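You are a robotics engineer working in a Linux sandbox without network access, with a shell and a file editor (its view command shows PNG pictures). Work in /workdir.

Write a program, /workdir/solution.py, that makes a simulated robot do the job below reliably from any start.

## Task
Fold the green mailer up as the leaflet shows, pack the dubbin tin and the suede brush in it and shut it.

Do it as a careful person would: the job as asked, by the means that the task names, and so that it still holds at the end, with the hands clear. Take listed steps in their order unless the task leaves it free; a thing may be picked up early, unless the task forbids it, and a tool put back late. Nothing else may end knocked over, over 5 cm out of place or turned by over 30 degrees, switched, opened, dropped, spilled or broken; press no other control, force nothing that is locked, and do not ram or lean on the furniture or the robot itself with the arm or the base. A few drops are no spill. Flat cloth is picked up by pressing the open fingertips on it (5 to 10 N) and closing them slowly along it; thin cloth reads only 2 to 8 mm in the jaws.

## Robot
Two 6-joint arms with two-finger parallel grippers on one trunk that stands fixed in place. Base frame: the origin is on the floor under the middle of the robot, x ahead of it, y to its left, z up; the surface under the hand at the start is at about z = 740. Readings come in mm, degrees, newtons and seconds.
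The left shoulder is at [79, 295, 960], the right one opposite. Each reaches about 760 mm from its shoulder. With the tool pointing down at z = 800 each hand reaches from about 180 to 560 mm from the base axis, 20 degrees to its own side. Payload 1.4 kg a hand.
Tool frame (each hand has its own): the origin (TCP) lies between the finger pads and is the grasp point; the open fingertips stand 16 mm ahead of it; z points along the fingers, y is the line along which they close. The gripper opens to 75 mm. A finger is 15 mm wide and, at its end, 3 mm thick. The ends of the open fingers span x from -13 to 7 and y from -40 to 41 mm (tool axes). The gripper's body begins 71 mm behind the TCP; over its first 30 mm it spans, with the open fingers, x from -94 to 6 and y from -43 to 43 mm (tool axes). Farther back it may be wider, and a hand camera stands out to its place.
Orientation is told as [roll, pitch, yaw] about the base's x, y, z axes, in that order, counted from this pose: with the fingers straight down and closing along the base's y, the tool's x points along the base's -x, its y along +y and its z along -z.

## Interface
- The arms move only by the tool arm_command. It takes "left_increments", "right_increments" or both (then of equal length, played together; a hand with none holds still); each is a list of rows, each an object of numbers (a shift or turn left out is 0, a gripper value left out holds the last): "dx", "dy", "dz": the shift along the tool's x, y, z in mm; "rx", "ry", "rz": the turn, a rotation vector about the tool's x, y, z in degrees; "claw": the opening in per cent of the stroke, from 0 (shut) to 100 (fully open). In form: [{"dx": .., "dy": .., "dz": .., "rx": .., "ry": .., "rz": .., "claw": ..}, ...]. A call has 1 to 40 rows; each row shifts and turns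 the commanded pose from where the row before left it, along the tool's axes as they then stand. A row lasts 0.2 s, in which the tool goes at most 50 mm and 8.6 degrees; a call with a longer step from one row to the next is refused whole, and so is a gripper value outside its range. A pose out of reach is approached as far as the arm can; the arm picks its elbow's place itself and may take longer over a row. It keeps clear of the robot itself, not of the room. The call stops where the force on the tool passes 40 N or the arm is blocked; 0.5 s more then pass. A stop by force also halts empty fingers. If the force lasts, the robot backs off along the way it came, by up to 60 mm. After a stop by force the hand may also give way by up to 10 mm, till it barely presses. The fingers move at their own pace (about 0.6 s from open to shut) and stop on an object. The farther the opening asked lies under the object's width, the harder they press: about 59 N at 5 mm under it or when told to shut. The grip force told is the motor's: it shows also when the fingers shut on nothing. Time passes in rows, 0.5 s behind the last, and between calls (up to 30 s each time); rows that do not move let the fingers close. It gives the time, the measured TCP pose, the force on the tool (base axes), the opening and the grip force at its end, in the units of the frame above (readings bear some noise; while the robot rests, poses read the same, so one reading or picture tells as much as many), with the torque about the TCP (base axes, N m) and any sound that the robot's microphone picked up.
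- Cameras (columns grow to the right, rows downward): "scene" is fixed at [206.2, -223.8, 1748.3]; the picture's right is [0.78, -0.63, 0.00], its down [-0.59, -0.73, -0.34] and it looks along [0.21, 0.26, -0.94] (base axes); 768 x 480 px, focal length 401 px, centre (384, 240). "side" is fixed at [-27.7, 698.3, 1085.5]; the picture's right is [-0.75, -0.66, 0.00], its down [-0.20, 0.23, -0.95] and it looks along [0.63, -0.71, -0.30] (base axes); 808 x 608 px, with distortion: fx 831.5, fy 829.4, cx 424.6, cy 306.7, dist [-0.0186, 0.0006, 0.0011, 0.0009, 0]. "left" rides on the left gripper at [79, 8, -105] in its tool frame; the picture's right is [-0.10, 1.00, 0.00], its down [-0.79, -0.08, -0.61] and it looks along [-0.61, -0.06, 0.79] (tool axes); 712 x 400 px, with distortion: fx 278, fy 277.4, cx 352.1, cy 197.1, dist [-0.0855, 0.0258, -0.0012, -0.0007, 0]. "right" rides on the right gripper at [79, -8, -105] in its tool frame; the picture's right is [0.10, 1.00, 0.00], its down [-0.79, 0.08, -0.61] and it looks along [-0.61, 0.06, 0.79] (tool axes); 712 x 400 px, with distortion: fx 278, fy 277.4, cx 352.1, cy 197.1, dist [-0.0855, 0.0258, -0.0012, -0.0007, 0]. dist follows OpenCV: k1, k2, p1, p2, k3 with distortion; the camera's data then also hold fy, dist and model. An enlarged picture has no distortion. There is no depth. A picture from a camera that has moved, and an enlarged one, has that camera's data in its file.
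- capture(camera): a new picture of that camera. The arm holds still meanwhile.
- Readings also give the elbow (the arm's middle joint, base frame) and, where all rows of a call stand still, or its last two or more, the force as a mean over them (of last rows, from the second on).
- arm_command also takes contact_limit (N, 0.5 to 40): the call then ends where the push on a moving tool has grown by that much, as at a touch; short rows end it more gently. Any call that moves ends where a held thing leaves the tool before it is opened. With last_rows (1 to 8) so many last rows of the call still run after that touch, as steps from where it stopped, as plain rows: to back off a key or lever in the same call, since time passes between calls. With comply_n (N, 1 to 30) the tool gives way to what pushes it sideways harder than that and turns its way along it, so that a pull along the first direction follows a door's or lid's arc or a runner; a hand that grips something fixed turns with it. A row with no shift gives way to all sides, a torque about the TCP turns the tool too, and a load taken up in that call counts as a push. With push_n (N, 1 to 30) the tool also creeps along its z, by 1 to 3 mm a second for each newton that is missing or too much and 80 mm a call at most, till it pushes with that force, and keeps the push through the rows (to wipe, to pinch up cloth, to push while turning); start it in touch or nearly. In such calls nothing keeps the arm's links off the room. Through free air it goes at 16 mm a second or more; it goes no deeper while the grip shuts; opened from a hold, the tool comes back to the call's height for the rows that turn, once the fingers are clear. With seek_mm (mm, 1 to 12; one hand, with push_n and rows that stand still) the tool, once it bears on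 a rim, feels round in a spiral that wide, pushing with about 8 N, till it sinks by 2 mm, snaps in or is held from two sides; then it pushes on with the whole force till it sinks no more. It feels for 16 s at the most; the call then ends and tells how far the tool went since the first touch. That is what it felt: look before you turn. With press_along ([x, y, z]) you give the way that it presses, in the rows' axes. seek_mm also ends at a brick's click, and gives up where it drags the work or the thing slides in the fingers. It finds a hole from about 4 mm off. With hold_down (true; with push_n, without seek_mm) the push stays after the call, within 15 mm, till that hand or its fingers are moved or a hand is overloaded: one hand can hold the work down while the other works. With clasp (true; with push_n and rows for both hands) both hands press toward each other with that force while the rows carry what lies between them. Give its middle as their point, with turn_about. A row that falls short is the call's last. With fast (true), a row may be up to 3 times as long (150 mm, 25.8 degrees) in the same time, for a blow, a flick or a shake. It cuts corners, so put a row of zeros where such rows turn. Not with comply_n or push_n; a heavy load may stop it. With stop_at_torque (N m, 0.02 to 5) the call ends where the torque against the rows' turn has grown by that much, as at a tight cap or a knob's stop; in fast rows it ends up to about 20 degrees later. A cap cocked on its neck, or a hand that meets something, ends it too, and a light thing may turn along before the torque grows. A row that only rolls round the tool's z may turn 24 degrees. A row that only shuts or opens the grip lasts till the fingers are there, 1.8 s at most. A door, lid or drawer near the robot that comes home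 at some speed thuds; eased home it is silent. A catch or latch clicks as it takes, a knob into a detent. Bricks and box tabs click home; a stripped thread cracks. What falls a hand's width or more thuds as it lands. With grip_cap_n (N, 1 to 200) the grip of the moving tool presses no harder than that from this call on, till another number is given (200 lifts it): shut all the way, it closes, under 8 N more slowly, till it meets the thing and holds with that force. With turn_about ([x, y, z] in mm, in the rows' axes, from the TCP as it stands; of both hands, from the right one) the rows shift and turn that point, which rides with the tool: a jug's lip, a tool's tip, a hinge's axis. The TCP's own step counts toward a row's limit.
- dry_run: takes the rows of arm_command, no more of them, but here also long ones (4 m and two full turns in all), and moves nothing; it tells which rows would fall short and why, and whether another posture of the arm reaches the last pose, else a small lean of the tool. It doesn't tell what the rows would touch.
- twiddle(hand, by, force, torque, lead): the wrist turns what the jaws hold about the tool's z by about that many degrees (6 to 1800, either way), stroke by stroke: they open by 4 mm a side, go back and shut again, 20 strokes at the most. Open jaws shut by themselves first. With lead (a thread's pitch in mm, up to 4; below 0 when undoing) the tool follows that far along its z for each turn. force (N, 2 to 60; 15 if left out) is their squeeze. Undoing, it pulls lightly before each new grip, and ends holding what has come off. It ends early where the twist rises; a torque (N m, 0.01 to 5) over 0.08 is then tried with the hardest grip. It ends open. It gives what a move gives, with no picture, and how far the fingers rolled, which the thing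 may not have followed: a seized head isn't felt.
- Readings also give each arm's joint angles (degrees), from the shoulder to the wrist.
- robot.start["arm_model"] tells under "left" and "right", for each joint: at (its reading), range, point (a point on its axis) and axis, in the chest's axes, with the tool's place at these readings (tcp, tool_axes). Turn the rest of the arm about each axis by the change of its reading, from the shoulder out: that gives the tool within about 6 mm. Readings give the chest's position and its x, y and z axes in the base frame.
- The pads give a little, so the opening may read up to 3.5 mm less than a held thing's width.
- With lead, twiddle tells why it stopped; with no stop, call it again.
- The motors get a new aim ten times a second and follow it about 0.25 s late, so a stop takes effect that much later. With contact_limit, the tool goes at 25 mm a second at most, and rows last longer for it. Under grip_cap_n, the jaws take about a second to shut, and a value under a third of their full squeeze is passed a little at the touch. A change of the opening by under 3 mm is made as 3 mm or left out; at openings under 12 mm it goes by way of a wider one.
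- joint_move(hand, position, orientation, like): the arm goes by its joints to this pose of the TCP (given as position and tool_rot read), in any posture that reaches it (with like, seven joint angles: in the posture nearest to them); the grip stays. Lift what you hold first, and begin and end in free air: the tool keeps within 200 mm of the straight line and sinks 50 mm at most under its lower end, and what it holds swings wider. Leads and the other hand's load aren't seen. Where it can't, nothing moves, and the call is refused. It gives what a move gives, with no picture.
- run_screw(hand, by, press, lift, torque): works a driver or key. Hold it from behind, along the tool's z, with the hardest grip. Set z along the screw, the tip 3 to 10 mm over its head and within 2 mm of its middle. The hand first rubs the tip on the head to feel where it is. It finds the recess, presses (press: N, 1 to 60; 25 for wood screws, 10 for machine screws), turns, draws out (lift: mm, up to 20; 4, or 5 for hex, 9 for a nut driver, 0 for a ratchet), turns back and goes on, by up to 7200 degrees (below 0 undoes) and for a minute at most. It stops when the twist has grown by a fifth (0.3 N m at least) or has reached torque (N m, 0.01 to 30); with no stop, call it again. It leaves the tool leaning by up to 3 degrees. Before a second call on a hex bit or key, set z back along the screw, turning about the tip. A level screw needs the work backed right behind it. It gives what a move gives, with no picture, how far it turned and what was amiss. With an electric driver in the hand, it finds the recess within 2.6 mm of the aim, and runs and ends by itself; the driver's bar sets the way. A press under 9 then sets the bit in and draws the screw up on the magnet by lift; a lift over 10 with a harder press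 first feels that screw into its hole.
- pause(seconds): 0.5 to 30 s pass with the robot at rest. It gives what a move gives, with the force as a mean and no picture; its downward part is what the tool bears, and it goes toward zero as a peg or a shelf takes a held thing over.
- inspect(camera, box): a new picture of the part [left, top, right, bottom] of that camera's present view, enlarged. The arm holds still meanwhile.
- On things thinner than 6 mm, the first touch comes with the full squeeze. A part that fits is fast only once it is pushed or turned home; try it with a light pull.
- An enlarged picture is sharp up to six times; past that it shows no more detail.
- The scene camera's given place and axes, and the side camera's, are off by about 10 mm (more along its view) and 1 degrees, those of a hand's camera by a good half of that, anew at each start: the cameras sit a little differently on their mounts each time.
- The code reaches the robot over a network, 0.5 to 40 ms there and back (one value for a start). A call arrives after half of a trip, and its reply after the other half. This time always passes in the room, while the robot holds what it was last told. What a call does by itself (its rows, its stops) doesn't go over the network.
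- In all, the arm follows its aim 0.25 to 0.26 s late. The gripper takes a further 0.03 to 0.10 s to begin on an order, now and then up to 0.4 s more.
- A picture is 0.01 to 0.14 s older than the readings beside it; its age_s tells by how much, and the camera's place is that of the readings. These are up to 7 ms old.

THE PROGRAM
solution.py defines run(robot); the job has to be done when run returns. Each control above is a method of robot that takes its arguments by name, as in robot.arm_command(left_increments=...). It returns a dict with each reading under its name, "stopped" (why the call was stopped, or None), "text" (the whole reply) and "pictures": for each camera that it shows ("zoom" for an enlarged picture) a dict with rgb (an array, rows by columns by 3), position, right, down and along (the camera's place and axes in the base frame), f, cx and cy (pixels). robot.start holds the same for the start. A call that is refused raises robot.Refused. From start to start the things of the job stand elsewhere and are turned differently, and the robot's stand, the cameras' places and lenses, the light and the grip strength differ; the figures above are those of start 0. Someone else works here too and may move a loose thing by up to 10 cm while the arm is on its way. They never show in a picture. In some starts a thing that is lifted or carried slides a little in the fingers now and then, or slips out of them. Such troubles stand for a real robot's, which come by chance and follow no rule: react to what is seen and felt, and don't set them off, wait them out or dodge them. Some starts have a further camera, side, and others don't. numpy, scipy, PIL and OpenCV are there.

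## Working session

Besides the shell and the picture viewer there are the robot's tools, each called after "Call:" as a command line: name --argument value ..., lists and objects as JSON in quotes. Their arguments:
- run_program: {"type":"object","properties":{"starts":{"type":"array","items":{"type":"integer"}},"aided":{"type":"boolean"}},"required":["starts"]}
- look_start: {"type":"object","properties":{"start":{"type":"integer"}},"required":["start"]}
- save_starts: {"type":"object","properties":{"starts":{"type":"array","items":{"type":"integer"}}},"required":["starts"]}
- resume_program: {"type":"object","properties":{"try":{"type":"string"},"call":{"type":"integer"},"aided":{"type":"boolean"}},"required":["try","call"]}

Start 0 reads:
t: 0.0
left_position: [333.4, 214.6, 951.7]
left_tool_rot: [0.2, -0.4, -0.4]
left_contact_force: [0.1, -0.6, 0.6]
left_wrist_torque: [0.01, -0.01, -0.01]
left_opening: 74.9
left_grip_force: 0.0
left_joint angles: [15.2, 12.3, 0.0, 97.3, 70.1, 90.3, 14.8]
left_elbow: [133.8, 280.0, 1217.9]
right_position: [293.4, -411.3, 951.0]
right_tool_rot: [-0.3, 0.7, -0.5]
right_contact_force: [0.5, 0.4, -0.1]
right_wrist_torque: [0.02, 0.02, 0.0]
right_opening: 74.9
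right_grip_force: 0.0
right_joint angles: [-21.6, 6.7, 0.0, 104.2, 69.6, 90.6, -21.1]
right_elbow: [106.8, -318.8, 1222.0]
chest position: [-0.0, 0.1, 959.9]
chest axes: [[1.0, -0.0002, 0.0], [0.0002, 1.0, 0.0], [0.0, 0.0, 1.0]]
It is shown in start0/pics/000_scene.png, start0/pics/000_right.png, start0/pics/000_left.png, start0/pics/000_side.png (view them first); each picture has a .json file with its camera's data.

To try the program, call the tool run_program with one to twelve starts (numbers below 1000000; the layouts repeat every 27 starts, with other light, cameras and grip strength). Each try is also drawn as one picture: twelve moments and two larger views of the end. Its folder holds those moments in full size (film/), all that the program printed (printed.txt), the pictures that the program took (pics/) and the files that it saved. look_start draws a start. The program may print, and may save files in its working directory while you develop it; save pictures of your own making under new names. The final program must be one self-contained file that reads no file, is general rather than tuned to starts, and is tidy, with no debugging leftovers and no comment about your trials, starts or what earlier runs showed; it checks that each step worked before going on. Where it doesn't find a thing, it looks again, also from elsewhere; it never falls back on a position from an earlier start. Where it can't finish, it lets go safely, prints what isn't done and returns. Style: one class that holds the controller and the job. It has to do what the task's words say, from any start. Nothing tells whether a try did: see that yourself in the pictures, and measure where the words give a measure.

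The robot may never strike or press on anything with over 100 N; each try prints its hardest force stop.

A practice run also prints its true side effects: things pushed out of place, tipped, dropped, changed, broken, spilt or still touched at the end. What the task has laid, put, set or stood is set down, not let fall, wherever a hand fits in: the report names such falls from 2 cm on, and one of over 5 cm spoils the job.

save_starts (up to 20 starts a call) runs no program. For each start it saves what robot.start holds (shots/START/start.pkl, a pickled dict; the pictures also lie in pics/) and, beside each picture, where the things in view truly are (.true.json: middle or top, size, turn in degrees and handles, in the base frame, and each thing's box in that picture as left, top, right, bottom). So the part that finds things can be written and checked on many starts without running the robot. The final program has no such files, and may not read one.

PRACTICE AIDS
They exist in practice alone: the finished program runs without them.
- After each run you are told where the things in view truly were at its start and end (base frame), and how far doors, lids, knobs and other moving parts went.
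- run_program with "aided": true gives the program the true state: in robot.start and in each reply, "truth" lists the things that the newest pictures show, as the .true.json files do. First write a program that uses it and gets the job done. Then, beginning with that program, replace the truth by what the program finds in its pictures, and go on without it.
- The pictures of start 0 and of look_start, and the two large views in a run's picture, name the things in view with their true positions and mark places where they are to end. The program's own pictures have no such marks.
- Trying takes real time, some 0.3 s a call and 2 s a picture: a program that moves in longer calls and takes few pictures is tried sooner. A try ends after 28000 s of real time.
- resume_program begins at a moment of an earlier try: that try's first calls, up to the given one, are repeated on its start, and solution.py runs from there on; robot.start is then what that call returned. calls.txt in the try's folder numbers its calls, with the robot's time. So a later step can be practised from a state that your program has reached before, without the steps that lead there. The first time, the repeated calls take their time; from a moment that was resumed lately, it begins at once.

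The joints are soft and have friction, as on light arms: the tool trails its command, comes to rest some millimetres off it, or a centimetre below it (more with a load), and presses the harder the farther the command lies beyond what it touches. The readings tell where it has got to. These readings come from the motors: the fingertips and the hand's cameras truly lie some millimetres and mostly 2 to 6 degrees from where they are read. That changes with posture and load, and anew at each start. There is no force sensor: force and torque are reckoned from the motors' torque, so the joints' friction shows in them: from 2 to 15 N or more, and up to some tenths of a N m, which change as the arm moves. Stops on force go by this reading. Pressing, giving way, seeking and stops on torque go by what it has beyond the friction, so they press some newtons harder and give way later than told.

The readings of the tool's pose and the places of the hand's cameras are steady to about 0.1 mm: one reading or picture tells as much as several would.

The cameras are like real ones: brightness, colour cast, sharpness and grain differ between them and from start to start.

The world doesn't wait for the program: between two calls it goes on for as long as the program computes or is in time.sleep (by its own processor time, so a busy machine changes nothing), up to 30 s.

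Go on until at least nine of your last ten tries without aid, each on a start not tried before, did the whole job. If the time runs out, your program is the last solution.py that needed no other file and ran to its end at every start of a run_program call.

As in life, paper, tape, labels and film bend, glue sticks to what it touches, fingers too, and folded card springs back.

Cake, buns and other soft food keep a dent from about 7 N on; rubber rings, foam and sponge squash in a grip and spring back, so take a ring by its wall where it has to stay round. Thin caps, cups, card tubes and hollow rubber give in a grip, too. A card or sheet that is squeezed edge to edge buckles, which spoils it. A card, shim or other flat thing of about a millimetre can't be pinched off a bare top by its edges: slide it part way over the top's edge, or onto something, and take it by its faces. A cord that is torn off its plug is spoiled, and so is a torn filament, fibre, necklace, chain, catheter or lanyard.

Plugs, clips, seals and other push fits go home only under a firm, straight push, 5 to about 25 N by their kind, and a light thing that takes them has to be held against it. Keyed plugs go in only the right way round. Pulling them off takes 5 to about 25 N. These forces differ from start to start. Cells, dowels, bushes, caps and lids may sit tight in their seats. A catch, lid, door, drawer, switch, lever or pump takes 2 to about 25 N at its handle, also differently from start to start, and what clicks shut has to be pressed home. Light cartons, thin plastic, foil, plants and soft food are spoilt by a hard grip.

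```bash
cd /workdir; ls -laR . | head -50; cat start0/pics/*.json; nproc; free -g; python3 -V
```

```text
.:
total 16
drwxr-xr-x  4 agent agent 4096 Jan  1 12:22 .
drwxr-xr-x 22 root  root  4096 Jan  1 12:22 ..
drwxr-xr-x  2 agent agent 4096 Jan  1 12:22 pics
drwxr-xr-x  3 agent agent 4096 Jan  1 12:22 start0

./pics:
total 8
drwxr-xr-x 2 agent agent 4096 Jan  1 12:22 .
drwxr-xr-x 4 agent agent 4096 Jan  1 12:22 ..

./start0:
total 12
drwxr-xr-x 3 agent agent 4096 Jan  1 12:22 .
drwxr-xr-x 4 agent agent 4096 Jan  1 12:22 ..
drwxr-xr-x 2 agent agent 4096 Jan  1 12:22 pics

./start0/pics:
total 1896
drwxr-xr-x 2 agent agent   4096 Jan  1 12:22 .
drwxr-xr-x 3 agent agent   4096 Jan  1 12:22 ..
-rw-r--r-- 1 agent agent    277 Jan  1  1970 000_left.json
-rw-r--r-- 1 agent agent 350217 Jan  1  1970 000_left.png
-rw-r--r-- 1 agent agent    276 Jan  1  1970 000_right.json
-rw-r--r-- 1 agent agent 345869 Jan  1  1970 000_right.png
-rw-r--r-- 1 agent agent    197 Jan  1  1970 000_scene.json
-rw-r--r-- 1 agent agent 612797 Jan  1  1970 000_scene.png
-rw-r--r-- 1 agent agent    275 Jan  1  1970 000_side.json
-rw-r--r-- 1 agent agent 600580 Jan  1  1970 000_side.png
{"position": [253.5, 222.9, 1055.5], "right": [0.1042, 0.9945, 0.0047], "down": [0.7821, -0.0849, 0.6173], "along": [0.6143, -0.0607, -0.7867], "f": 278.0, "cx": 352.1, "cy": 197.1, "fy": 277.4, "dist": [-0.0855, 0.0258, -0.0012, -0.0007, 0], "model": "radial", "age_s": 0.033}{"position": [215.7, -417.5, 1057.4], "right": [-0.0892, 0.996, -0.004], "down": [0.7942, 0.0735, 0.6032], "along": [0.6011, 0.0506, -0.7975], "f": 278.0, "cx": 352.1, "cy": 197.1, "fy": 277.4, "dist": [-0.0855, 0.0258, -0.0012, -0.0007, 0], "model": "radial", "age_s": 0.018}{"position": [206.2, -223.8, 1748.3], "right": [0.7776, -0.6288, 0.0], "down":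 [-0.5918, -0.7319, -0.3379], "along": [0.2125, 0.2628, -0.9412], "f": 401.2, "cx": 384.0, "cy": 240.0, "age_s": 0.076}{"position": [-27.7, 698.3, 1085.5], "right": [-0.7476, -0.6642, 0.0], "down": [-0.2001, 0.2252, -0.9535], "along": [0.6333, -0.7129, -0.3013], "f": 831.5, "cx": 424.6, "cy": 306.7, "fy": 829.4, "dist": [-0.0186, 0.0006, 0.0011, 0.0009, 0], "model": "radial", "age_s": 0.066}2
               total        used        free      shared  buff/cache   available
Mem:               3           0           3           0           0           3
Swap:              0           0           0
Python 3.13.15
```

View /workdir/start0/pics/000_scene.png

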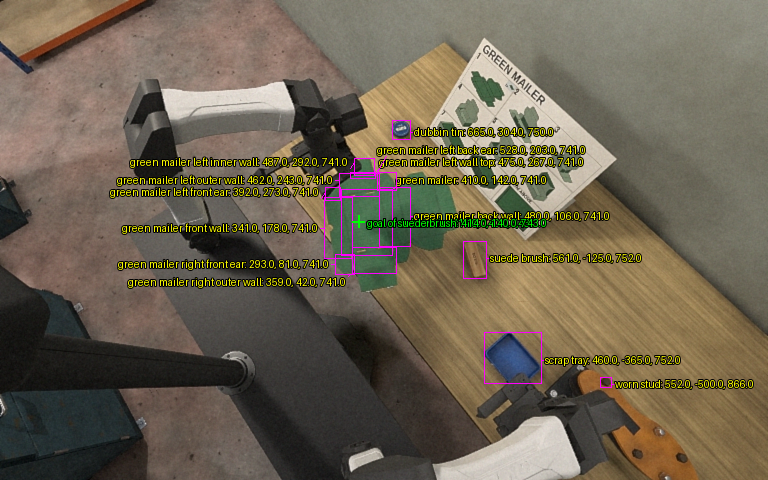

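View /workdir/start0/pics/000_right.png

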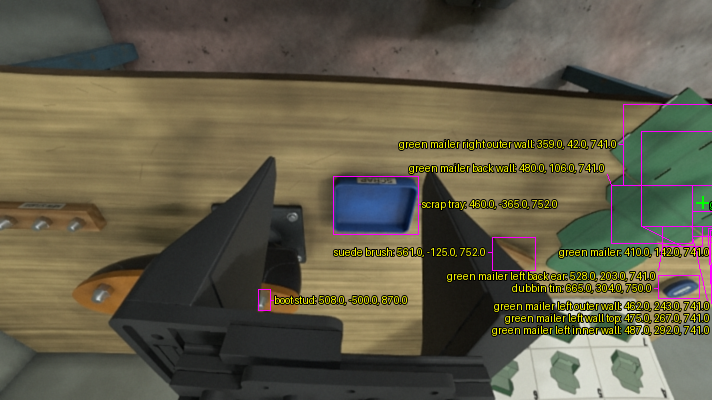

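View /workdir/start0/pics/000_left.png

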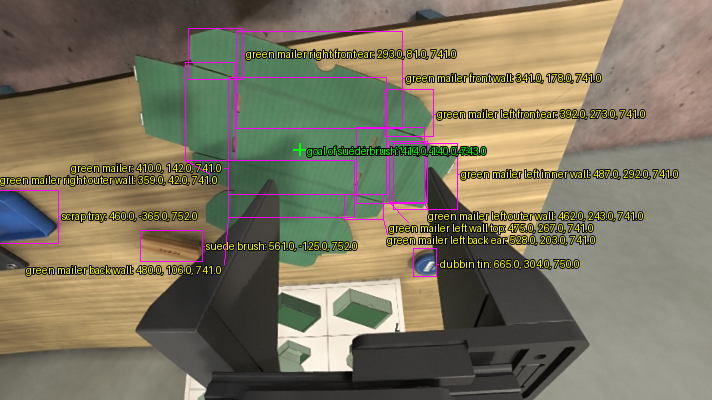

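View /workdir/start0/pics/000_side.png

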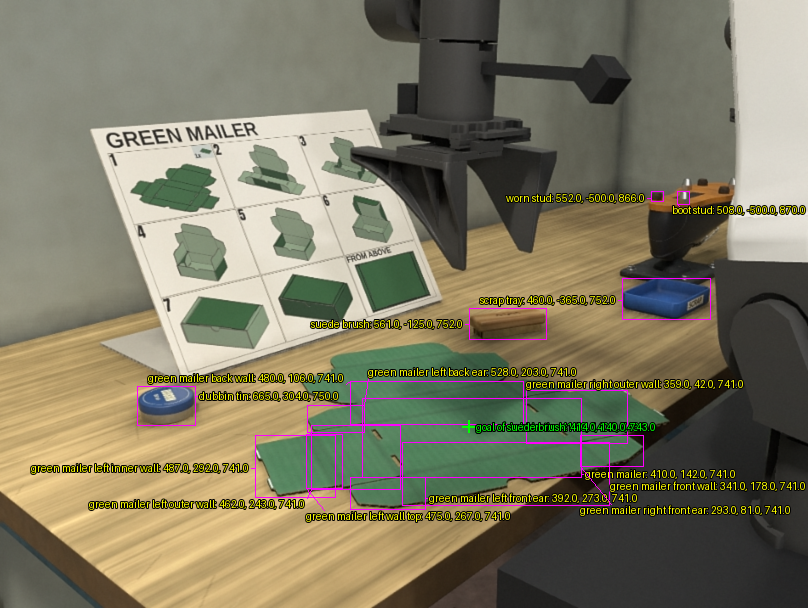

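Call:
save_starts --starts '[0,1,2,3,4,5,6,7,8,9,10,11,12,13,14,15,16,17,18,19]'

```text
shots/0: start.pkl, pics/000_scene.true.json, pics/000_right.true.json, pics/000_left.true.json, pics/000_side.true.json
shots/1: start.pkl, pics/000_scene.true.json, pics/000_right.true.json, pics/000_left.true.json, pics/000_side.true.json
shots/2: start.pkl, pics/000_scene.true.json, pics/000_right.true.json, pics/000_left.true.json, pics/000_side.true.json
shots/3: start.pkl, pics/000_scene.true.json, pics/000_right.true.json, pics/000_left.true.json, pics/000_side.true.json
shots/4: start.pkl, pics/000_scene.true.json, pics/000_right.true.json, pics/000_left.true.json, pics/000_side.true.json
shots/5: start.pkl, pics/000_scene.true.json, pics/000_right.true.json, pics/000_left.true.json, pics/000_side.true.json
shots/6: start.pkl, pics/000_scene.true.json, pics/000_right.true.json, pics/000_left.true.json, pics/000_side.true.json
shots/7: start.pkl, pics/000_scene.true.json, pics/000_right.true.json, pics/000_left.true.json, pics/000_side.true.json
shots/8: start.pkl, pics/000_scene.true.json, pics/000_right.true.json, pics/000_left.true.json, pics/000_side.true.json
shots/9: start.pkl, pics/000_scene.true.json, pics/000_right.true.json, pics/000_left.true.json, pics/000_side.true.json
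shots/10: start.pkl, pics/000_scene.true.json, pics/000_right.true.json, pics/000_left.true.json, pics/000_side.true.json
shots/11: start.pkl, pics/000_scene.true.json, pics/000_right.true.json, pics/000_left.true.json, pics/000_side.true.json
shots/12: start.pkl, pics/000_scene.true.json, pics/000_right.true.json, pics/000_left.true.json, pics/000_side.true.json
shots/13: start.pkl, pics/000_scene.true.json, pics/000_right.true.json, pics/000_left.true.json, pics/000_side.true.json
shots/14: start.pkl, pics/000_scene.true.json, pics/000_right.true.json, pics/000_left.true.json, pics/000_side.true.json
shots/15: start.pkl, pics/000_scene.true.json, pics/000_right.true.json, pics/000_left.true.json, pics/000_side.true.json
shots/16: start.pkl, pics/000_scene.true.json, pics/000_right.true.json, pics/000_left.true.json, pics/000_side.true.json
shots/17: start.pkl, pics/000_scene.true.json, pics/000_right.true.json, pics/000_left.true.json, pics/000_side.true.json
shots/18: start.pkl, pics/000_scene.true.json, pics/000_right.true.json, pics/000_left.true.json, pics/000_side.true.json
shots/19: start.pkl, pics/000_scene.true.json, pics/000_right.true.json, pics/000_left.true.json, pics/000_side.true.json
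```

Call:
save_starts --starts '[20,21,22,23,24,25,26,27,28,29,30,31,32,33,34,35,36,37,38,39]'

```text
shots/20: start.pkl, pics/000_scene.true.json, pics/000_right.true.json, pics/000_left.true.json, pics/000_side.true.json
shots/21: start.pkl, pics/000_scene.true.json, pics/000_right.true.json, pics/000_left.true.json, pics/000_side.true.json
shots/22: start.pkl, pics/000_scene.true.json, pics/000_right.true.json, pics/000_left.true.json, pics/000_side.true.json
shots/23: start.pkl, pics/000_scene.true.json, pics/000_right.true.json, pics/000_left.true.json, pics/000_side.true.json
shots/24: start.pkl, pics/000_scene.true.json, pics/000_right.true.json, pics/000_left.true.json, pics/000_side.true.json
shots/25: start.pkl, pics/000_scene.true.json, pics/000_right.true.json, pics/000_left.true.json, pics/000_side.true.json
shots/26: start.pkl, pics/000_scene.true.json, pics/000_right.true.json, pics/000_left.true.json, pics/000_side.true.json
shots/27: start.pkl, pics/000_scene.true.json, pics/000_right.true.json, pics/000_left.true.json, pics/000_side.true.json
shots/28: start.pkl, pics/000_scene.true.json, pics/000_right.true.json, pics/000_left.true.json, pics/000_side.true.json
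shots/29: start.pkl, pics/000_scene.true.json, pics/000_right.true.json, pics/000_left.true.json, pics/000_side.true.json
shots/30: start.pkl, pics/000_scene.true.json, pics/000_right.true.json, pics/000_left.true.json, pics/000_side.true.json
shots/31: start.pkl, pics/000_scene.true.json, pics/000_right.true.json, pics/000_left.true.json, pics/000_side.true.json
shots/32: start.pkl, pics/000_scene.true.json, pics/000_right.true.json, pics/000_left.true.json, pics/000_side.true.json
shots/33: start.pkl, pics/000_scene.true.json, pics/000_right.true.json, pics/000_left.true.json, pics/000_side.true.json
shots/34: start.pkl, pics/000_scene.true.json, pics/000_right.true.json, pics/000_left.true.json, pics/000_side.true.json
shots/35: start.pkl, pics/000_scene.true.json, pics/000_right.true.json, pics/000_left.true.json, pics/000_side.true.json
shots/36: start.pkl, pics/000_scene.true.json, pics/000_right.true.json, pics/000_left.true.json, pics/000_side.true.json
shots/37: start.pkl, pics/000_scene.true.json, pics/000_right.true.json, pics/000_left.true.json, pics/000_side.true.json
shots/38: start.pkl, pics/000_scene.true.json, pics/000_right.true.json, pics/000_left.true.json, pics/000_side.true.json
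shots/39: start.pkl, pics/000_scene.true.json, pics/000_right.true.json, pics/000_left.true.json, pics/000_side.true.json
```

```bash
cd /workdir; ls -la shots/0 shots/0/pics; cat shots/0/pics/000_scene.true.json; python3 -c "
import pickle
d=pickle.load(open('shots/0/start.pkl','rb'))
for k,v in d.items():
    if k=='pictures':
        for c,p in v.items(): print(c,{a:(b if a!='rgb' else b.shape) for a,b in p.items()})
    else: print(k,repr(v))
"; pip list 2>/dev/null
```

```text
shots/0:
total 4208
drwxr-xr-x  3 agent agent    4096 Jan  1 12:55 .
drwxr-xr-x 42 agent agent    4096 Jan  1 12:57 ..
drwxr-xr-x  2 agent agent    4096 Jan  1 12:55 pics
-rw-r--r--  1 agent agent 4293857 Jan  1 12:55 start.pkl

shots/0/pics:
total 1904
drwxr-xr-x 2 agent agent   4096 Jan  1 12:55 .
drwxr-xr-x 3 agent agent   4096 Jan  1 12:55 ..
-rw-r--r-- 1 agent agent    277 Jan  1  1970 000_left.json
-rw-r--r-- 1 agent agent 335895 Jan  1  1970 000_left.png
-rw-r--r-- 1 agent agent   3194 Jan  1  1970 000_left.true.json
-rw-r--r-- 1 agent agent    276 Jan  1  1970 000_right.json
-rw-r--r-- 1 agent agent 340658 Jan  1  1970 000_right.png
-rw-r--r-- 1 agent agent   3143 Jan  1  1970 000_right.true.json
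-rw-r--r-- 1 agent agent    197 Jan  1  1970 000_scene.json
-rw-r--r-- 1 agent agent 625259 Jan  1  1970 000_scene.png
-rw-r--r-- 1 agent agent   3230 Jan  1  1970 000_scene.true.json
-rw-r--r-- 1 agent agent    275 Jan  1  1970 000_side.json
-rw-r--r-- 1 agent agent 595693 Jan  1  1970 000_side.png
-rw-r--r-- 1 agent agent   3259 Jan  1  1970 000_side.true.json
{"time_s": 0.0, "things": [{"name": "green mailer", "centre": [410.0, 142.0, 741.0], "size": [176.0, 107.0, 3.0], "yaw": -117.0, "tilt": 0, "foot_top_z": [740.0, 743.0], "box": [341, 189, 392, 255]}, {"name": "dubbin tin", "centre": [665.0, 304.0, 750.0], "size": [54.0, 54.0, 20.0], "yaw": 159.0, "tilt": 0, "foot_top_z": [740.0, 760.0], "box": [392, 120, 410, 139]}, {"name": "green mailer inside", "top": [414.0, 140.0, 743.0], "size": [132.0, 80.0], "yaw": -117.0}, {"name": "suede brush", "centre": [561.0, -125.0, 752.0], "size": [95.0, 34.0, 24.0], "yaw": 64.0, "tilt": 0, "foot_top_z": [740.0, 764.0], "box": [463, 241, 486, 278]}, {"name": "green mailer front wall", "centre": [341.0, 178.0, 741.0], "moves": "turns", "axis": [0.46, 0.89, 0.0], "pivot": [363.0, 167.0, 741.0], "now": 0.0, "shut_open": [90.0, 0.0], "box": [324, 197, 352, 258]}, {"name": "green mailer left front ear", "centre": [392.0, 273.0, 741.0], "handles": [[403.0, 288.0, 741.0]], "moves": "turns", "axis": [0.89, -0.46, 0.0], "pivot": [379.0, 254.0, 741.0], "now": -0.0, "shut_open": [90.0, 0.0], "box": [325, 187, 340, 200]}, {"name": "boot stud", "centre": [508.0, -500.0, 870.0], "size": [16.0, 18.0, 25.0], "yaw": -90.0, "tilt": 0, "foot_top_z": [857.0, 882.0]}, {"name": "green mailer left outer wall", "centre": [462.0, 243.0, 741.0], "moves": "turns", "axis": [0.89, -0.46, 0.0], "pivot": [451.0, 221.0, 741.0], "now": -0.0, "shut_open": [90.0, 0.0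], "box": [339, 173, 379, 196]}, {"name": "green mailer right front ear", "centre": [293.0, 81.0, 741.0], "handles": [[288.0, 63.0, 741.0]], "moves": "turns", "axis": [-0.89, 0.46, 0.0], "pivot": [302.0, 103.0, 741.0], "now": -0.0, "shut_open": [90.0, 0.0], "box": [335, 254, 354, 274]}, {"name": "green mailer left wall top", "centre": [475.0, 267.0, 741.0], "moves": "turns", "axis": [0.89, -0.46, 0.0], "pivot": [473.0, 264.0, 741.0], "now": 0.0, "shut_open": [90.0, 0.0], "box": [350, 172, 375, 178]}, {"name": "scrap tray", "centre": [460.0, -365.0, 752.0], "size": [110.0, 85.0, 24.0], "yaw": -90.0, "tilt": 0, "foot_top_z": [740.0, 764.0], "box": [484, 332, 541, 383]}, {"name": "green mailer left inner wall", "centre": [487.0, 292.0, 741.0], "handles": [[495.0, 306.0, 741.0]], "moves": "turns", "axis": [0.89, -0.46, 0.0], "pivot": [476.0, 270.0, 741.0], "now": 0.0, "shut_open": [90.0, 0.0], "box": [354, 158, 374, 175]}, {"name": "green mailer right outer wall", "centre": [359.0, 42.0, 741.0], "moves": "turns", "axis": [-0.89, 0.46, 0.0], "pivot": [370.0, 64.0, 741.0], "now": -0.0, "shut_open": [90.0, 0.0], "box": [352, 247, 396, 273]}, {"name": "green mailer back wall", "centre": [480.0, 106.0, 741.0], "moves": "turns", "axis": [-0.46, -0.89, 0.0], "pivot": [458.0, 118.0, 741.0], "now": -0.0, "shut_open": [90.0, 0.0], "box": [379, 187, 410, 246]}, {"name": "worn stud", "centre": [552.0, -500.0, 866.0], "size": [16.0, 18.0, 18.0], "yaw": -90.0, "tilt": 0, "foot_top_z": [857.0, 876.0], "box": [600, 377, 611, 387]}, {"name": "green mailer left back ear", "centre": [528.0, 203.0, 741.0], "handles": [[533.0, 221.0, 741.0]], "moves": "turns", "axis": [0.89, -0.46, 0.0], "pivot": [519.0, 182.0, 741.0], "now": 0.0, "shut_open": [90.0, 0.0], "box": [377, 172, 396, 190]}]}stopped None
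text 't: 0.0\nleft_position: [333.4, 214.6, 951.7]\nleft_tool_rot: [0.2, -0.4, -0.4]\nleft_contact_force: [0.1, -0.6, 0.6]\nleft_wrist_torque: [0.01, -0.01, -0.01]\nleft_opening: 74.9\nleft_grip_force: 0.0\nleft_joint angles: [15.2, 12.3, 0.0, 97.3, 70.1, 90.3, 14.8]\nleft_elbow: [133.8, 280.0, 1217.9]\nright_position: [293.4, -411.3, 951.0]\nright_tool_rot: [-0.3, 0.7, -0.5]\nright_contact_force: [0.5, 0.4, -0.1]\nright_wrist_torque: [0.02, 0.02, 0.0]\nright_opening: 74.9\nright_grip_force: 0.0\nright_joint angles: [-21.6, 6.7, 0.0, 104.2, 69.6, 90.6, -21.1]\nright_elbow: [106.8, -318.8, 1222.0]\nchest position: [-0.0, 0.1, 959.9]\nchest axes: [[1.0, -0.0002, 0.0], [0.0002, 1.0, 0.0], [0.0, 0.0, 1.0]]'
t 0.0
left_position [333.4, 214.6, 951.7]
left_tool_rot [0.2, -0.4, -0.4]
left_contact_force [0.1, -0.6, 0.6]
left_wrist_torque [0.01, -0.01, -0.01]
left_opening 74.9
left_grip_force 0.0
left_joint angles [15.2, 12.3, 0.0, 97.3, 70.1, 90.3, 14.8]
left_elbow [133.8, 280.0, 1217.9]
right_position [293.4, -411.3, 951.0]
right_tool_rot [-0.3, 0.7, -0.5]
right_contact_force [0.5, 0.4, -0.1]
right_wrist_torque [0.02, 0.02, 0.0]
right_opening 74.9
right_grip_force 0.0
right_joint angles [-21.6, 6.7, 0.0, 104.2, 69.6, 90.6, -21.1]
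right_elbow [106.8, -318.8, 1222.0]
chest position [-0.0, 0.1, 959.9]
chest axes [[1.0, -0.0002, 0.0], [0.0002, 1.0, 0.0], [0.0, 0.0, 1.0]]
scene {'position': array([ 206.2, -223.8, 1748.3]), 'right': array([ 0.7776, -0.6288,  0.    ]), 'down': array([-0.5918, -0.7319, -0.3379]), 'along': array([ 0.2125,  0.2628, -0.9412]), 'f': 401.2, 'cx': 384.0, 'cy': 240.0, 'age_s': 0.076, 'rgb': (480, 768, 3)}
right {'position': array([ 215.7, -417.5, 1057.4]), 'right': array([-0.0892,  0.996 , -0.004 ]), 'down': array([0.7942, 0.0735, 0.6032]), 'along': array([ 0.6011,  0.0506, -0.7975]), 'f': 278.0, 'cx': 352.1, 'cy': 197.1, 'fy': 277.4, 'dist': array([-0.0855,  0.0258, -0.0012, -0.0007,  0.    ]), 'model': 'radial', 'age_s': 0.018, 'rgb': (400, 712, 3)}
left {'position': array([ 253.5,  222.9, 1055.5]), 'right': array([0.1042, 0.9945, 0.0047]), 'down': array([ 0.7821, -0.0849,  0.6173]), 'along': array([ 0.6143, -0.0607, -0.7867]), 'f': 278.0, 'cx': 352.1, 'cy': 197.1, 'fy': 277.4, 'dist': array([-0.0855,  0.0258, -0.0012, -0.0007,  0.    ]), 'model': 'radial', 'age_s': 0.033, 'rgb': (400, 712, 3)}
side {'position': array([ -27.7,  698.3, 1085.5]), 'right': array([-0.7476, -0.6642,  0.    ]), 'down': array([-0.2001,  0.2252, -0.9535]), 'along': array([ 0.6333, -0.7129, -0.3013]), 'f': 831.5, 'cx': 424.6, 'cy': 306.7, 'fy': 829.4, 'dist': array([-0.0186,  0.0006,  0.0011,  0.0009,  0.    ]), 'model': 'radial', 'age_s': 0.066, 'rgb': (608, 808, 3)}
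arm_model {'left': {'at': [15.23, 12.32, 0.0, 97.32, 70.07, 90.26, 14.8], 'range': [[-148.0, 173.0], [-88.0, 118.0], [0.0, 0.0], [2.0, 175.0], [-88.0, 88.0], [2.0, 178.0], [-118.0, 118.0]], 'point': [[60.0, 300.0, -40.9], [79.3, 294.7, 0.0], [79.3, 294.7, 0.0], [133.6, 279.9, 257.9], [375.7, 214.0, 232.1], [414.2, 203.6, 158.3], [376.3, 214.1, 122.8]], 'axis': [[0.0, 0.0, -1.0], [0.2627, 0.9649, 0.0], [0.0, 0.0, 0.0], [0.2627, 0.9649, 0.0], [0.2627, 0.9649, 0.0], [0.9649, -0.2627, 0.0053], [-0.0063, -0.003, 1.0]], 'slides': [False, False, False, False, False, False, False], 'tcp': [333.2, 214.8, -8.4], 'tool_axes': [[-1.0, 0.0076, -0.0063], [0.0075, 1.0, 0.0031], [0.0063, 0.003, -1.0]]}, 'right': {'at': [-21.62, 6.71, 0.0, 104.23, 69.56, 90.55, -21.11], 'range': [[-148.0, 173.0], [-88.0, 118.0], [0.0, 0.0], [2.0, 175.0], [-88.0, 88.0], [2.0, 178.0], [-118.0, 118.0]], 'point': [[60.0, -300.0, -40.9], [78.6, -307.3, 0.0], [78.6, -307.3, 0.0], [107.3, -318.7, 262.2], [339.9, -410.9, 230.7], [376.0, -425.3, 156.4], [338.9, -410.9, 121.4]], 'axis': [[0.0, 0.0, 1.0], [0.3685, 0.9296, 0.0], [0.0, 0.0, 0.0], [0.3685, 0.9296, 0.0], [0.3685, 0.9296, 0.0], [-0.9296, 0.3685, 0.0085], [-0.0115, -0.0058, -0.9999]], 'slides': [False, False, False, False, False, False, False], 'tcp': [293.4, -411.3, -9.1], 'tool_axes': [[-0.9999, 0.009, 0.0114], [0.0089, 0.9999, -0.0059], [-0.0115, -0.0058, -0.9999]]}}
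```

```bash
cd /workdir; python3 -c "
import json,pickle
for s in range(40):
    T={}
    for c in ['scene','left','right','side']:
        try:
            for t in json.load(open(f'shots/{s}/pics/000_{c}.true.json'))['things']: T[t['name']]=t
        except Exception as e: pass
    d=pickle.load(open(f'shots/{s}/start.pkl','rb'))
    m=T['green mailer']
    print(s,list(d['pictures'].keys()),'M',m['centre'],m['size'],m['yaw'],'in',T['green mailer inside']['size'],'| tin',T['dubbin tin']['centre'],T['dubbin tin']['size'],'| br',T['suede brush']['centre'],T['suede brush']['size'],T['suede brush']['yaw'], [k for k in T if not k.startswith('green') and k not in('dubbin tin','suede brush')])
"; python3 -c "import numpy,scipy,cv2,PIL;print(numpy.__version__,scipy.__version__,cv2.__version__)"; python3 -c "import matplotlib"; python3 -c "import mujoco"
```

```text
0 ['scene', 'right', 'left', 'side'] M [410.0, 142.0, 741.0] [176.0, 107.0, 3.0] -117.0 in [132.0, 80.0] | tin [665.0, 304.0, 750.0] [54.0, 54.0, 20.0] | br [561.0, -125.0, 752.0] [95.0, 34.0, 24.0] 64.0 ['boot stud', 'scrap tray', 'worn stud']
1 ['scene', 'right', 'left', 'side'] M [440.0, 87.0, 741.0] [176.0, 107.0, 3.0] -177.0 in [132.0, 80.0] | tin [496.0, 318.0, 750.0] [54.0, 54.0, 20.0] | br [582.0, -161.0, 752.0] [95.0, 34.0, 24.0] -90.0 ['boot stud', 'scrap tray', 'worn stud']
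2 ['scene', 'right', 'left', 'side'] M [326.0, 71.0, 741.0] [176.0, 107.0, 3.0] -83.0 in [132.0, 80.0] | tin [312.0, 375.0, 750.0] [54.0, 54.0, 20.0] | br [415.0, -179.0, 752.0] [95.0, 34.0, 24.0] -58.0 ['worn stud', 'scrap tray']
3 ['scene', 'right', 'left', 'side'] M [409.0, -19.0, 741.0] [176.0, 107.0, 3.0] -72.0 in [132.0, 80.0] | tin [561.0, 219.0, 750.0] [54.0, 54.0, 20.0] | br [511.0, -292.0, 752.0] [95.0, 34.0, 24.0] 37.0 ['boot stud', 'scrap tray', 'worn stud']
4 ['scene', 'right', 'left', 'side'] M [490.0, 136.0, 741.0] [176.0, 107.0, 3.0] 170.0 in [132.0, 80.0] | tin [405.0, 355.0, 750.0] [54.0, 54.0, 20.0] | br [610.0, -246.0, 752.0] [95.0, 34.0, 24.0] 65.0 ['boot stud', 'scrap tray', 'worn stud']
5 ['scene', 'right', 'left', 'side'] M [386.0, -54.0, 741.0] [176.0, 107.0, 3.0] -80.0 in [132.0, 80.0] | tin [326.0, 242.0, 750.0] [54.0, 54.0, 20.0] | br [597.0, -214.0, 752.0] [95.0, 34.0, 24.0] 134.0 ['boot stud', 'worn stud', 'scrap tray']
6 ['scene', 'right', 'left', 'side'] M [378.0, -49.0, 741.0] [176.0, 107.0, 3.0] -82.0 in [132.0, 80.0] | tin [581.0, 160.0, 750.0] [54.0, 54.0, 20.0] | br [308.0, -274.0, 752.0] [95.0, 34.0, 24.0] 98.0 []
7 ['scene', 'right', 'left', 'side'] M [534.0, 79.0, 741.0] [176.0, 107.0, 3.0] 55.0 in [132.0, 80.0] | tin [557.0, 266.0, 750.0] [54.0, 54.0, 20.0] | br [499.0, -259.0, 752.0] [95.0, 34.0, 24.0] 17.0 []
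8 ['scene', 'right', 'left', 'side'] M [512.0, 58.0, 741.0] [176.0, 107.0, 3.0] 162.0 in [132.0, 80.0] | tin [473.0, 245.0, 750.0] [54.0, 54.0, 20.0] | br [463.0, -315.0, 752.0] [95.0, 34.0, 24.0] 24.0 []
9 ['scene', 'right', 'left', 'side'] M [351.0, 6.0, 741.0] [176.0, 107.0, 3.0] -82.0 in [132.0, 80.0] | tin [469.0, 288.0, 750.0] [54.0, 54.0, 20.0] | br [564.0, -205.0, 752.0] [95.0, 34.0, 24.0] 164.0 ['boot stud', 'worn stud', 'scrap tray']
10 ['scene', 'right', 'left', 'side'] M [419.0, 41.0, 741.0] [176.0, 107.0, 3.0] -50.0 in [132.0, 80.0] | tin [478.0, 305.0, 750.0] [54.0, 54.0, 20.0] | br [341.0, -263.0, 752.0] [95.0, 34.0, 24.0] -125.0 []
11 ['scene', 'right', 'left', 'side'] M [534.0, 54.0, 741.0] [176.0, 107.0, 3.0] 115.0 in [132.0, 80.0] | tin [502.0, 359.0, 750.0] [54.0, 54.0, 20.0] | br [398.0, -181.0, 752.0] [95.0, 34.0, 24.0] -105.0 []
12 ['scene', 'right', 'left', 'side'] M [414.0, -31.0, 741.0] [176.0, 107.0, 3.0] -26.0 in [132.0, 80.0] | tin [442.0, 298.0, 750.0] [54.0, 54.0, 20.0] | br [374.0, -230.0, 752.0] [95.0, 34.0, 24.0] 81.0 []
13 ['scene', 'right', 'left', 'side'] M [435.0, 10.0, 741.0] [176.0, 107.0, 3.0] -22.0 in [132.0, 80.0] | tin [471.0, 350.0, 750.0] [54.0, 54.0, 20.0] | br [552.0, -140.0, 752.0] [95.0, 34.0, 24.0] 55.0 ['boot stud', 'worn stud', 'scrap tray']
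14 ['scene', 'right', 'left', 'side'] M [458.0, -176.0, 741.0] [176.0, 107.0, 3.0] 146.0 in [132.0, 80.0] | tin [502.0, 88.0, 750.0] [54.0, 54.0, 20.0] | br [588.0, -410.0, 752.0] [95.0, 34.0, 24.0] -96.0 ['scrap tray', 'boot stud', 'worn stud']
15 ['scene', 'right', 'left', 'side'] M [433.0, -43.0, 741.0] [176.0, 107.0, 3.0] -120.0 in [132.0, 80.0] | tin [546.0, 235.0, 750.0] [54.0, 54.0, 20.0] | br [588.0, -262.0, 752.0] [95.0, 34.0, 24.0] 76.0 ['boot stud', 'scrap tray', 'worn stud']
16 ['scene', 'right', 'left', 'side'] M [426.0, -37.0, 741.0] [176.0, 107.0, 3.0] -123.0 in [132.0, 80.0] | tin [502.0, 208.0, 750.0] [54.0, 54.0, 20.0] | br [398.0, -275.0, 752.0] [95.0, 34.0, 24.0] -14.0 ['scrap tray']
17 ['scene', 'right', 'left', 'side'] M [461.0, 112.0, 741.0] [176.0, 107.0, 3.0] -84.0 in [132.0, 80.0] | tin [424.0, 363.0, 750.0] [54.0, 54.0, 20.0] | br [735.0, -163.0, 752.0] [95.0, 34.0, 24.0] 153.0 ['scrap tray']
18 ['scene', 'right', 'left', 'side'] M [408.0, 117.0, 741.0] [176.0, 107.0, 3.0] 176.0 in [132.0, 80.0] | tin [359.0, 303.0, 750.0] [54.0, 54.0, 20.0] | br [345.0, -264.0, 752.0] [95.0, 34.0, 24.0] 162.0 []
19 ['scene', 'right', 'left', 'side'] M [471.0, -83.0, 741.0] [176.0, 107.0, 3.0] -62.0 in [132.0, 80.0] | tin [547.0, 172.0, 750.0] [54.0, 54.0, 20.0] | br [557.0, -362.0, 752.0] [95.0, 34.0, 24.0] 46.0 ['scrap tray']
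20 ['scene', 'right', 'left', 'side'] M [483.0, 79.0, 741.0] [176.0, 107.0, 3.0] -71.0 in [132.0, 80.0] | tin [496.0, 295.0, 750.0] [54.0, 54.0, 20.0] | br [718.0, -239.0, 752.0] [95.0, 34.0, 24.0] -62.0 ['boot stud', 'scrap tray', 'worn stud']
21 ['scene', 'right', 'left', 'side'] M [450.0, -53.0, 741.0] [176.0, 107.0, 3.0] -130.0 in [132.0, 80.0] | tin [385.0, 248.0, 750.0] [54.0, 54.0, 20.0] | br [494.0, -333.0, 752.0] [95.0, 34.0, 24.0] -58.0 ['boot stud', 'scrap tray', 'worn stud']
22 ['scene', 'right', 'left', 'side'] M [520.0, -183.0, 741.0] [176.0, 107.0, 3.0] 61.0 in [132.0, 80.0] | tin [460.0, 161.0, 750.0] [54.0, 54.0, 20.0] | br [380.0, -391.0, 752.0] [95.0, 34.0, 24.0] -115.0 ['scrap tray']
23 ['scene', 'right', 'left', 'side'] M [437.0, 53.0, 741.0] [176.0, 107.0, 3.0] -113.0 in [132.0, 80.0] | tin [413.0, 266.0, 750.0] [54.0, 54.0, 20.0] | br [481.0, -257.0, 752.0] [95.0, 34.0, 24.0] -98.0 []
24 ['scene', 'right', 'left', 'side'] M [382.0, -163.0, 741.0] [176.0, 107.0, 3.0] -75.0 in [132.0, 80.0] | tin [288.0, 195.0, 750.0] [54.0, 54.0, 20.0] | br [364.0, -394.0, 752.0] [95.0, 34.0, 24.0] -99.0 ['scrap tray']
25 ['scene', 'right', 'left', 'side'] M [389.0, -166.0, 741.0] [176.0, 107.0, 3.0] -31.0 in [132.0, 80.0] | tin [628.0, 278.0, 750.0] [54.0, 54.0, 20.0] | br [340.0, -330.0, 752.0] [95.0, 34.0, 24.0] -101.0 []
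26 ['scene', 'right', 'left', 'side'] M [428.0, 93.0, 741.0] [176.0, 107.0, 3.0] -41.0 in [132.0, 80.0] | tin [424.0, 408.0, 750.0] [54.0, 54.0, 20.0] | br [330.0, -187.0, 752.0] [95.0, 34.0, 24.0] 165.0 []
27 ['scene', 'right', 'left', 'side'] M [410.0, 142.0, 741.0] [176.0, 107.0, 3.0] -117.0 in [132.0, 80.0] | tin [665.0, 304.0, 750.0] [54.0, 54.0, 20.0] | br [561.0, -125.0, 752.0] [95.0, 34.0, 24.0] 64.0 ['boot stud', 'worn stud', 'scrap tray']
28 ['scene', 'right', 'left', 'side'] M [440.0, 87.0, 741.0] [176.0, 107.0, 3.0] -177.0 in [132.0, 80.0] | tin [496.0, 318.0, 750.0] [54.0, 54.0, 20.0] | br [582.0, -161.0, 752.0] [95.0, 34.0, 24.0] -90.0 ['boot stud', 'worn stud', 'scrap tray']
29 ['scene', 'right', 'left', 'side'] M [326.0, 71.0, 741.0] [176.0, 107.0, 3.0] -83.0 in [132.0, 80.0] | tin [312.0, 375.0, 750.0] [54.0, 54.0, 20.0] | br [415.0, -179.0, 752.0] [95.0, 34.0, 24.0] -58.0 []
30 ['scene', 'right', 'left', 'side'] M [409.0, -19.0, 741.0] [176.0, 107.0, 3.0] -72.0 in [132.0, 80.0] | tin [561.0, 219.0, 750.0] [54.0, 54.0, 20.0] | br [511.0, -292.0, 752.0] [95.0, 34.0, 24.0] 37.0 ['boot stud', 'worn stud', 'scrap tray']
31 ['scene', 'right', 'left', 'side'] M [490.0, 136.0, 741.0] [176.0, 107.0, 3.0] 170.0 in [132.0, 80.0] | tin [405.0, 355.0, 750.0] [54.0, 54.0, 20.0] | br [610.0, -246.0, 752.0] [95.0, 34.0, 24.0] 65.0 ['boot stud', 'scrap tray', 'worn stud']
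32 ['scene', 'right', 'left', 'side'] M [386.0, -54.0, 741.0] [176.0, 107.0, 3.0] -80.0 in [132.0, 80.0] | tin [326.0, 242.0, 750.0] [54.0, 54.0, 20.0] | br [597.0, -214.0, 752.0] [95.0, 34.0, 24.0] 134.0 ['boot stud', 'worn stud', 'scrap tray']
33 ['scene', 'right', 'left', 'side'] M [378.0, -49.0, 741.0] [176.0, 107.0, 3.0] -82.0 in [132.0, 80.0] | tin [581.0, 160.0, 750.0] [54.0, 54.0, 20.0] | br [308.0, -274.0, 752.0] [95.0, 34.0, 24.0] 98.0 ['scrap tray']
34 ['scene', 'right', 'left', 'side'] M [534.0, 79.0, 741.0] [176.0, 107.0, 3.0] 55.0 in [132.0, 80.0] | tin [557.0, 265.0, 750.0] [54.0, 54.0, 20.0] | br [499.0, -259.0, 752.0] [95.0, 34.0, 24.0] 17.0 []
35 ['scene', 'right', 'left', 'side'] M [512.0, 58.0, 741.0] [176.0, 107.0, 3.0] 162.0 in [132.0, 80.0] | tin [473.0, 245.0, 750.0] [54.0, 54.0, 20.0] | br [463.0, -315.0, 752.0] [95.0, 34.0, 24.0] 24.0 []
36 ['scene', 'right', 'left', 'side'] M [351.0, 6.0, 741.0] [176.0, 107.0, 3.0] -82.0 in [132.0, 80.0] | tin [469.0, 288.0, 750.0] [54.0, 54.0, 20.0] | br [564.0, -205.0, 752.0] [95.0, 34.0, 24.0] 164.0 ['boot stud', 'worn stud', 'scrap tray']
37 ['scene', 'right', 'left', 'side'] M [419.0, 41.0, 741.0] [176.0, 107.0, 3.0] -50.0 in [132.0, 80.0] | tin [478.0, 305.0, 750.0] [54.0, 54.0, 20.0] | br [341.0, -263.0, 752.0] [95.0, 34.0, 24.0] -125.0 []
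38 ['scene', 'right', 'left', 'side'] M [534.0, 54.0, 741.0] [176.0, 107.0, 3.0] 115.0 in [132.0, 80.0] | tin [502.0, 359.0, 750.0] [54.0, 54.0, 20.0] | br [398.0, -181.0, 752.0] [95.0, 34.0, 24.0] -105.0 []
39 ['scene', 'right', 'left', 'side'] M [414.0, -31.0, 741.0] [176.0, 107.0, 3.0] -26.0 in [132.0, 80.0] | tin [442.0, 298.0, 750.0] [54.0, 54.0, 20.0] | br [374.0, -230.0, 752.0] [95.0, 34.0, 24.0] 81.0 []
2.3.5 1.16.1 4.12.0Traceback (most recent call last):
  File "<string>", line 1, in <module>
    import matplotlib
ModuleNotFoundError: No module named 'matplotlib'
```

```bash
cd /workdir; mkdir -p v; python3 -c "
from PIL import Image
for k in range(3):
    W=Image.new('RGB',(768*3,480*3))
    for i in range(9):
        W.paste(Image.open(f'shots/{k*9+i}/pics/000_scene.png'),((i%3)*768,(i//3)*480))
    W.save(f'v/scenes{k}.png')
"
```

```text
(no output)
```

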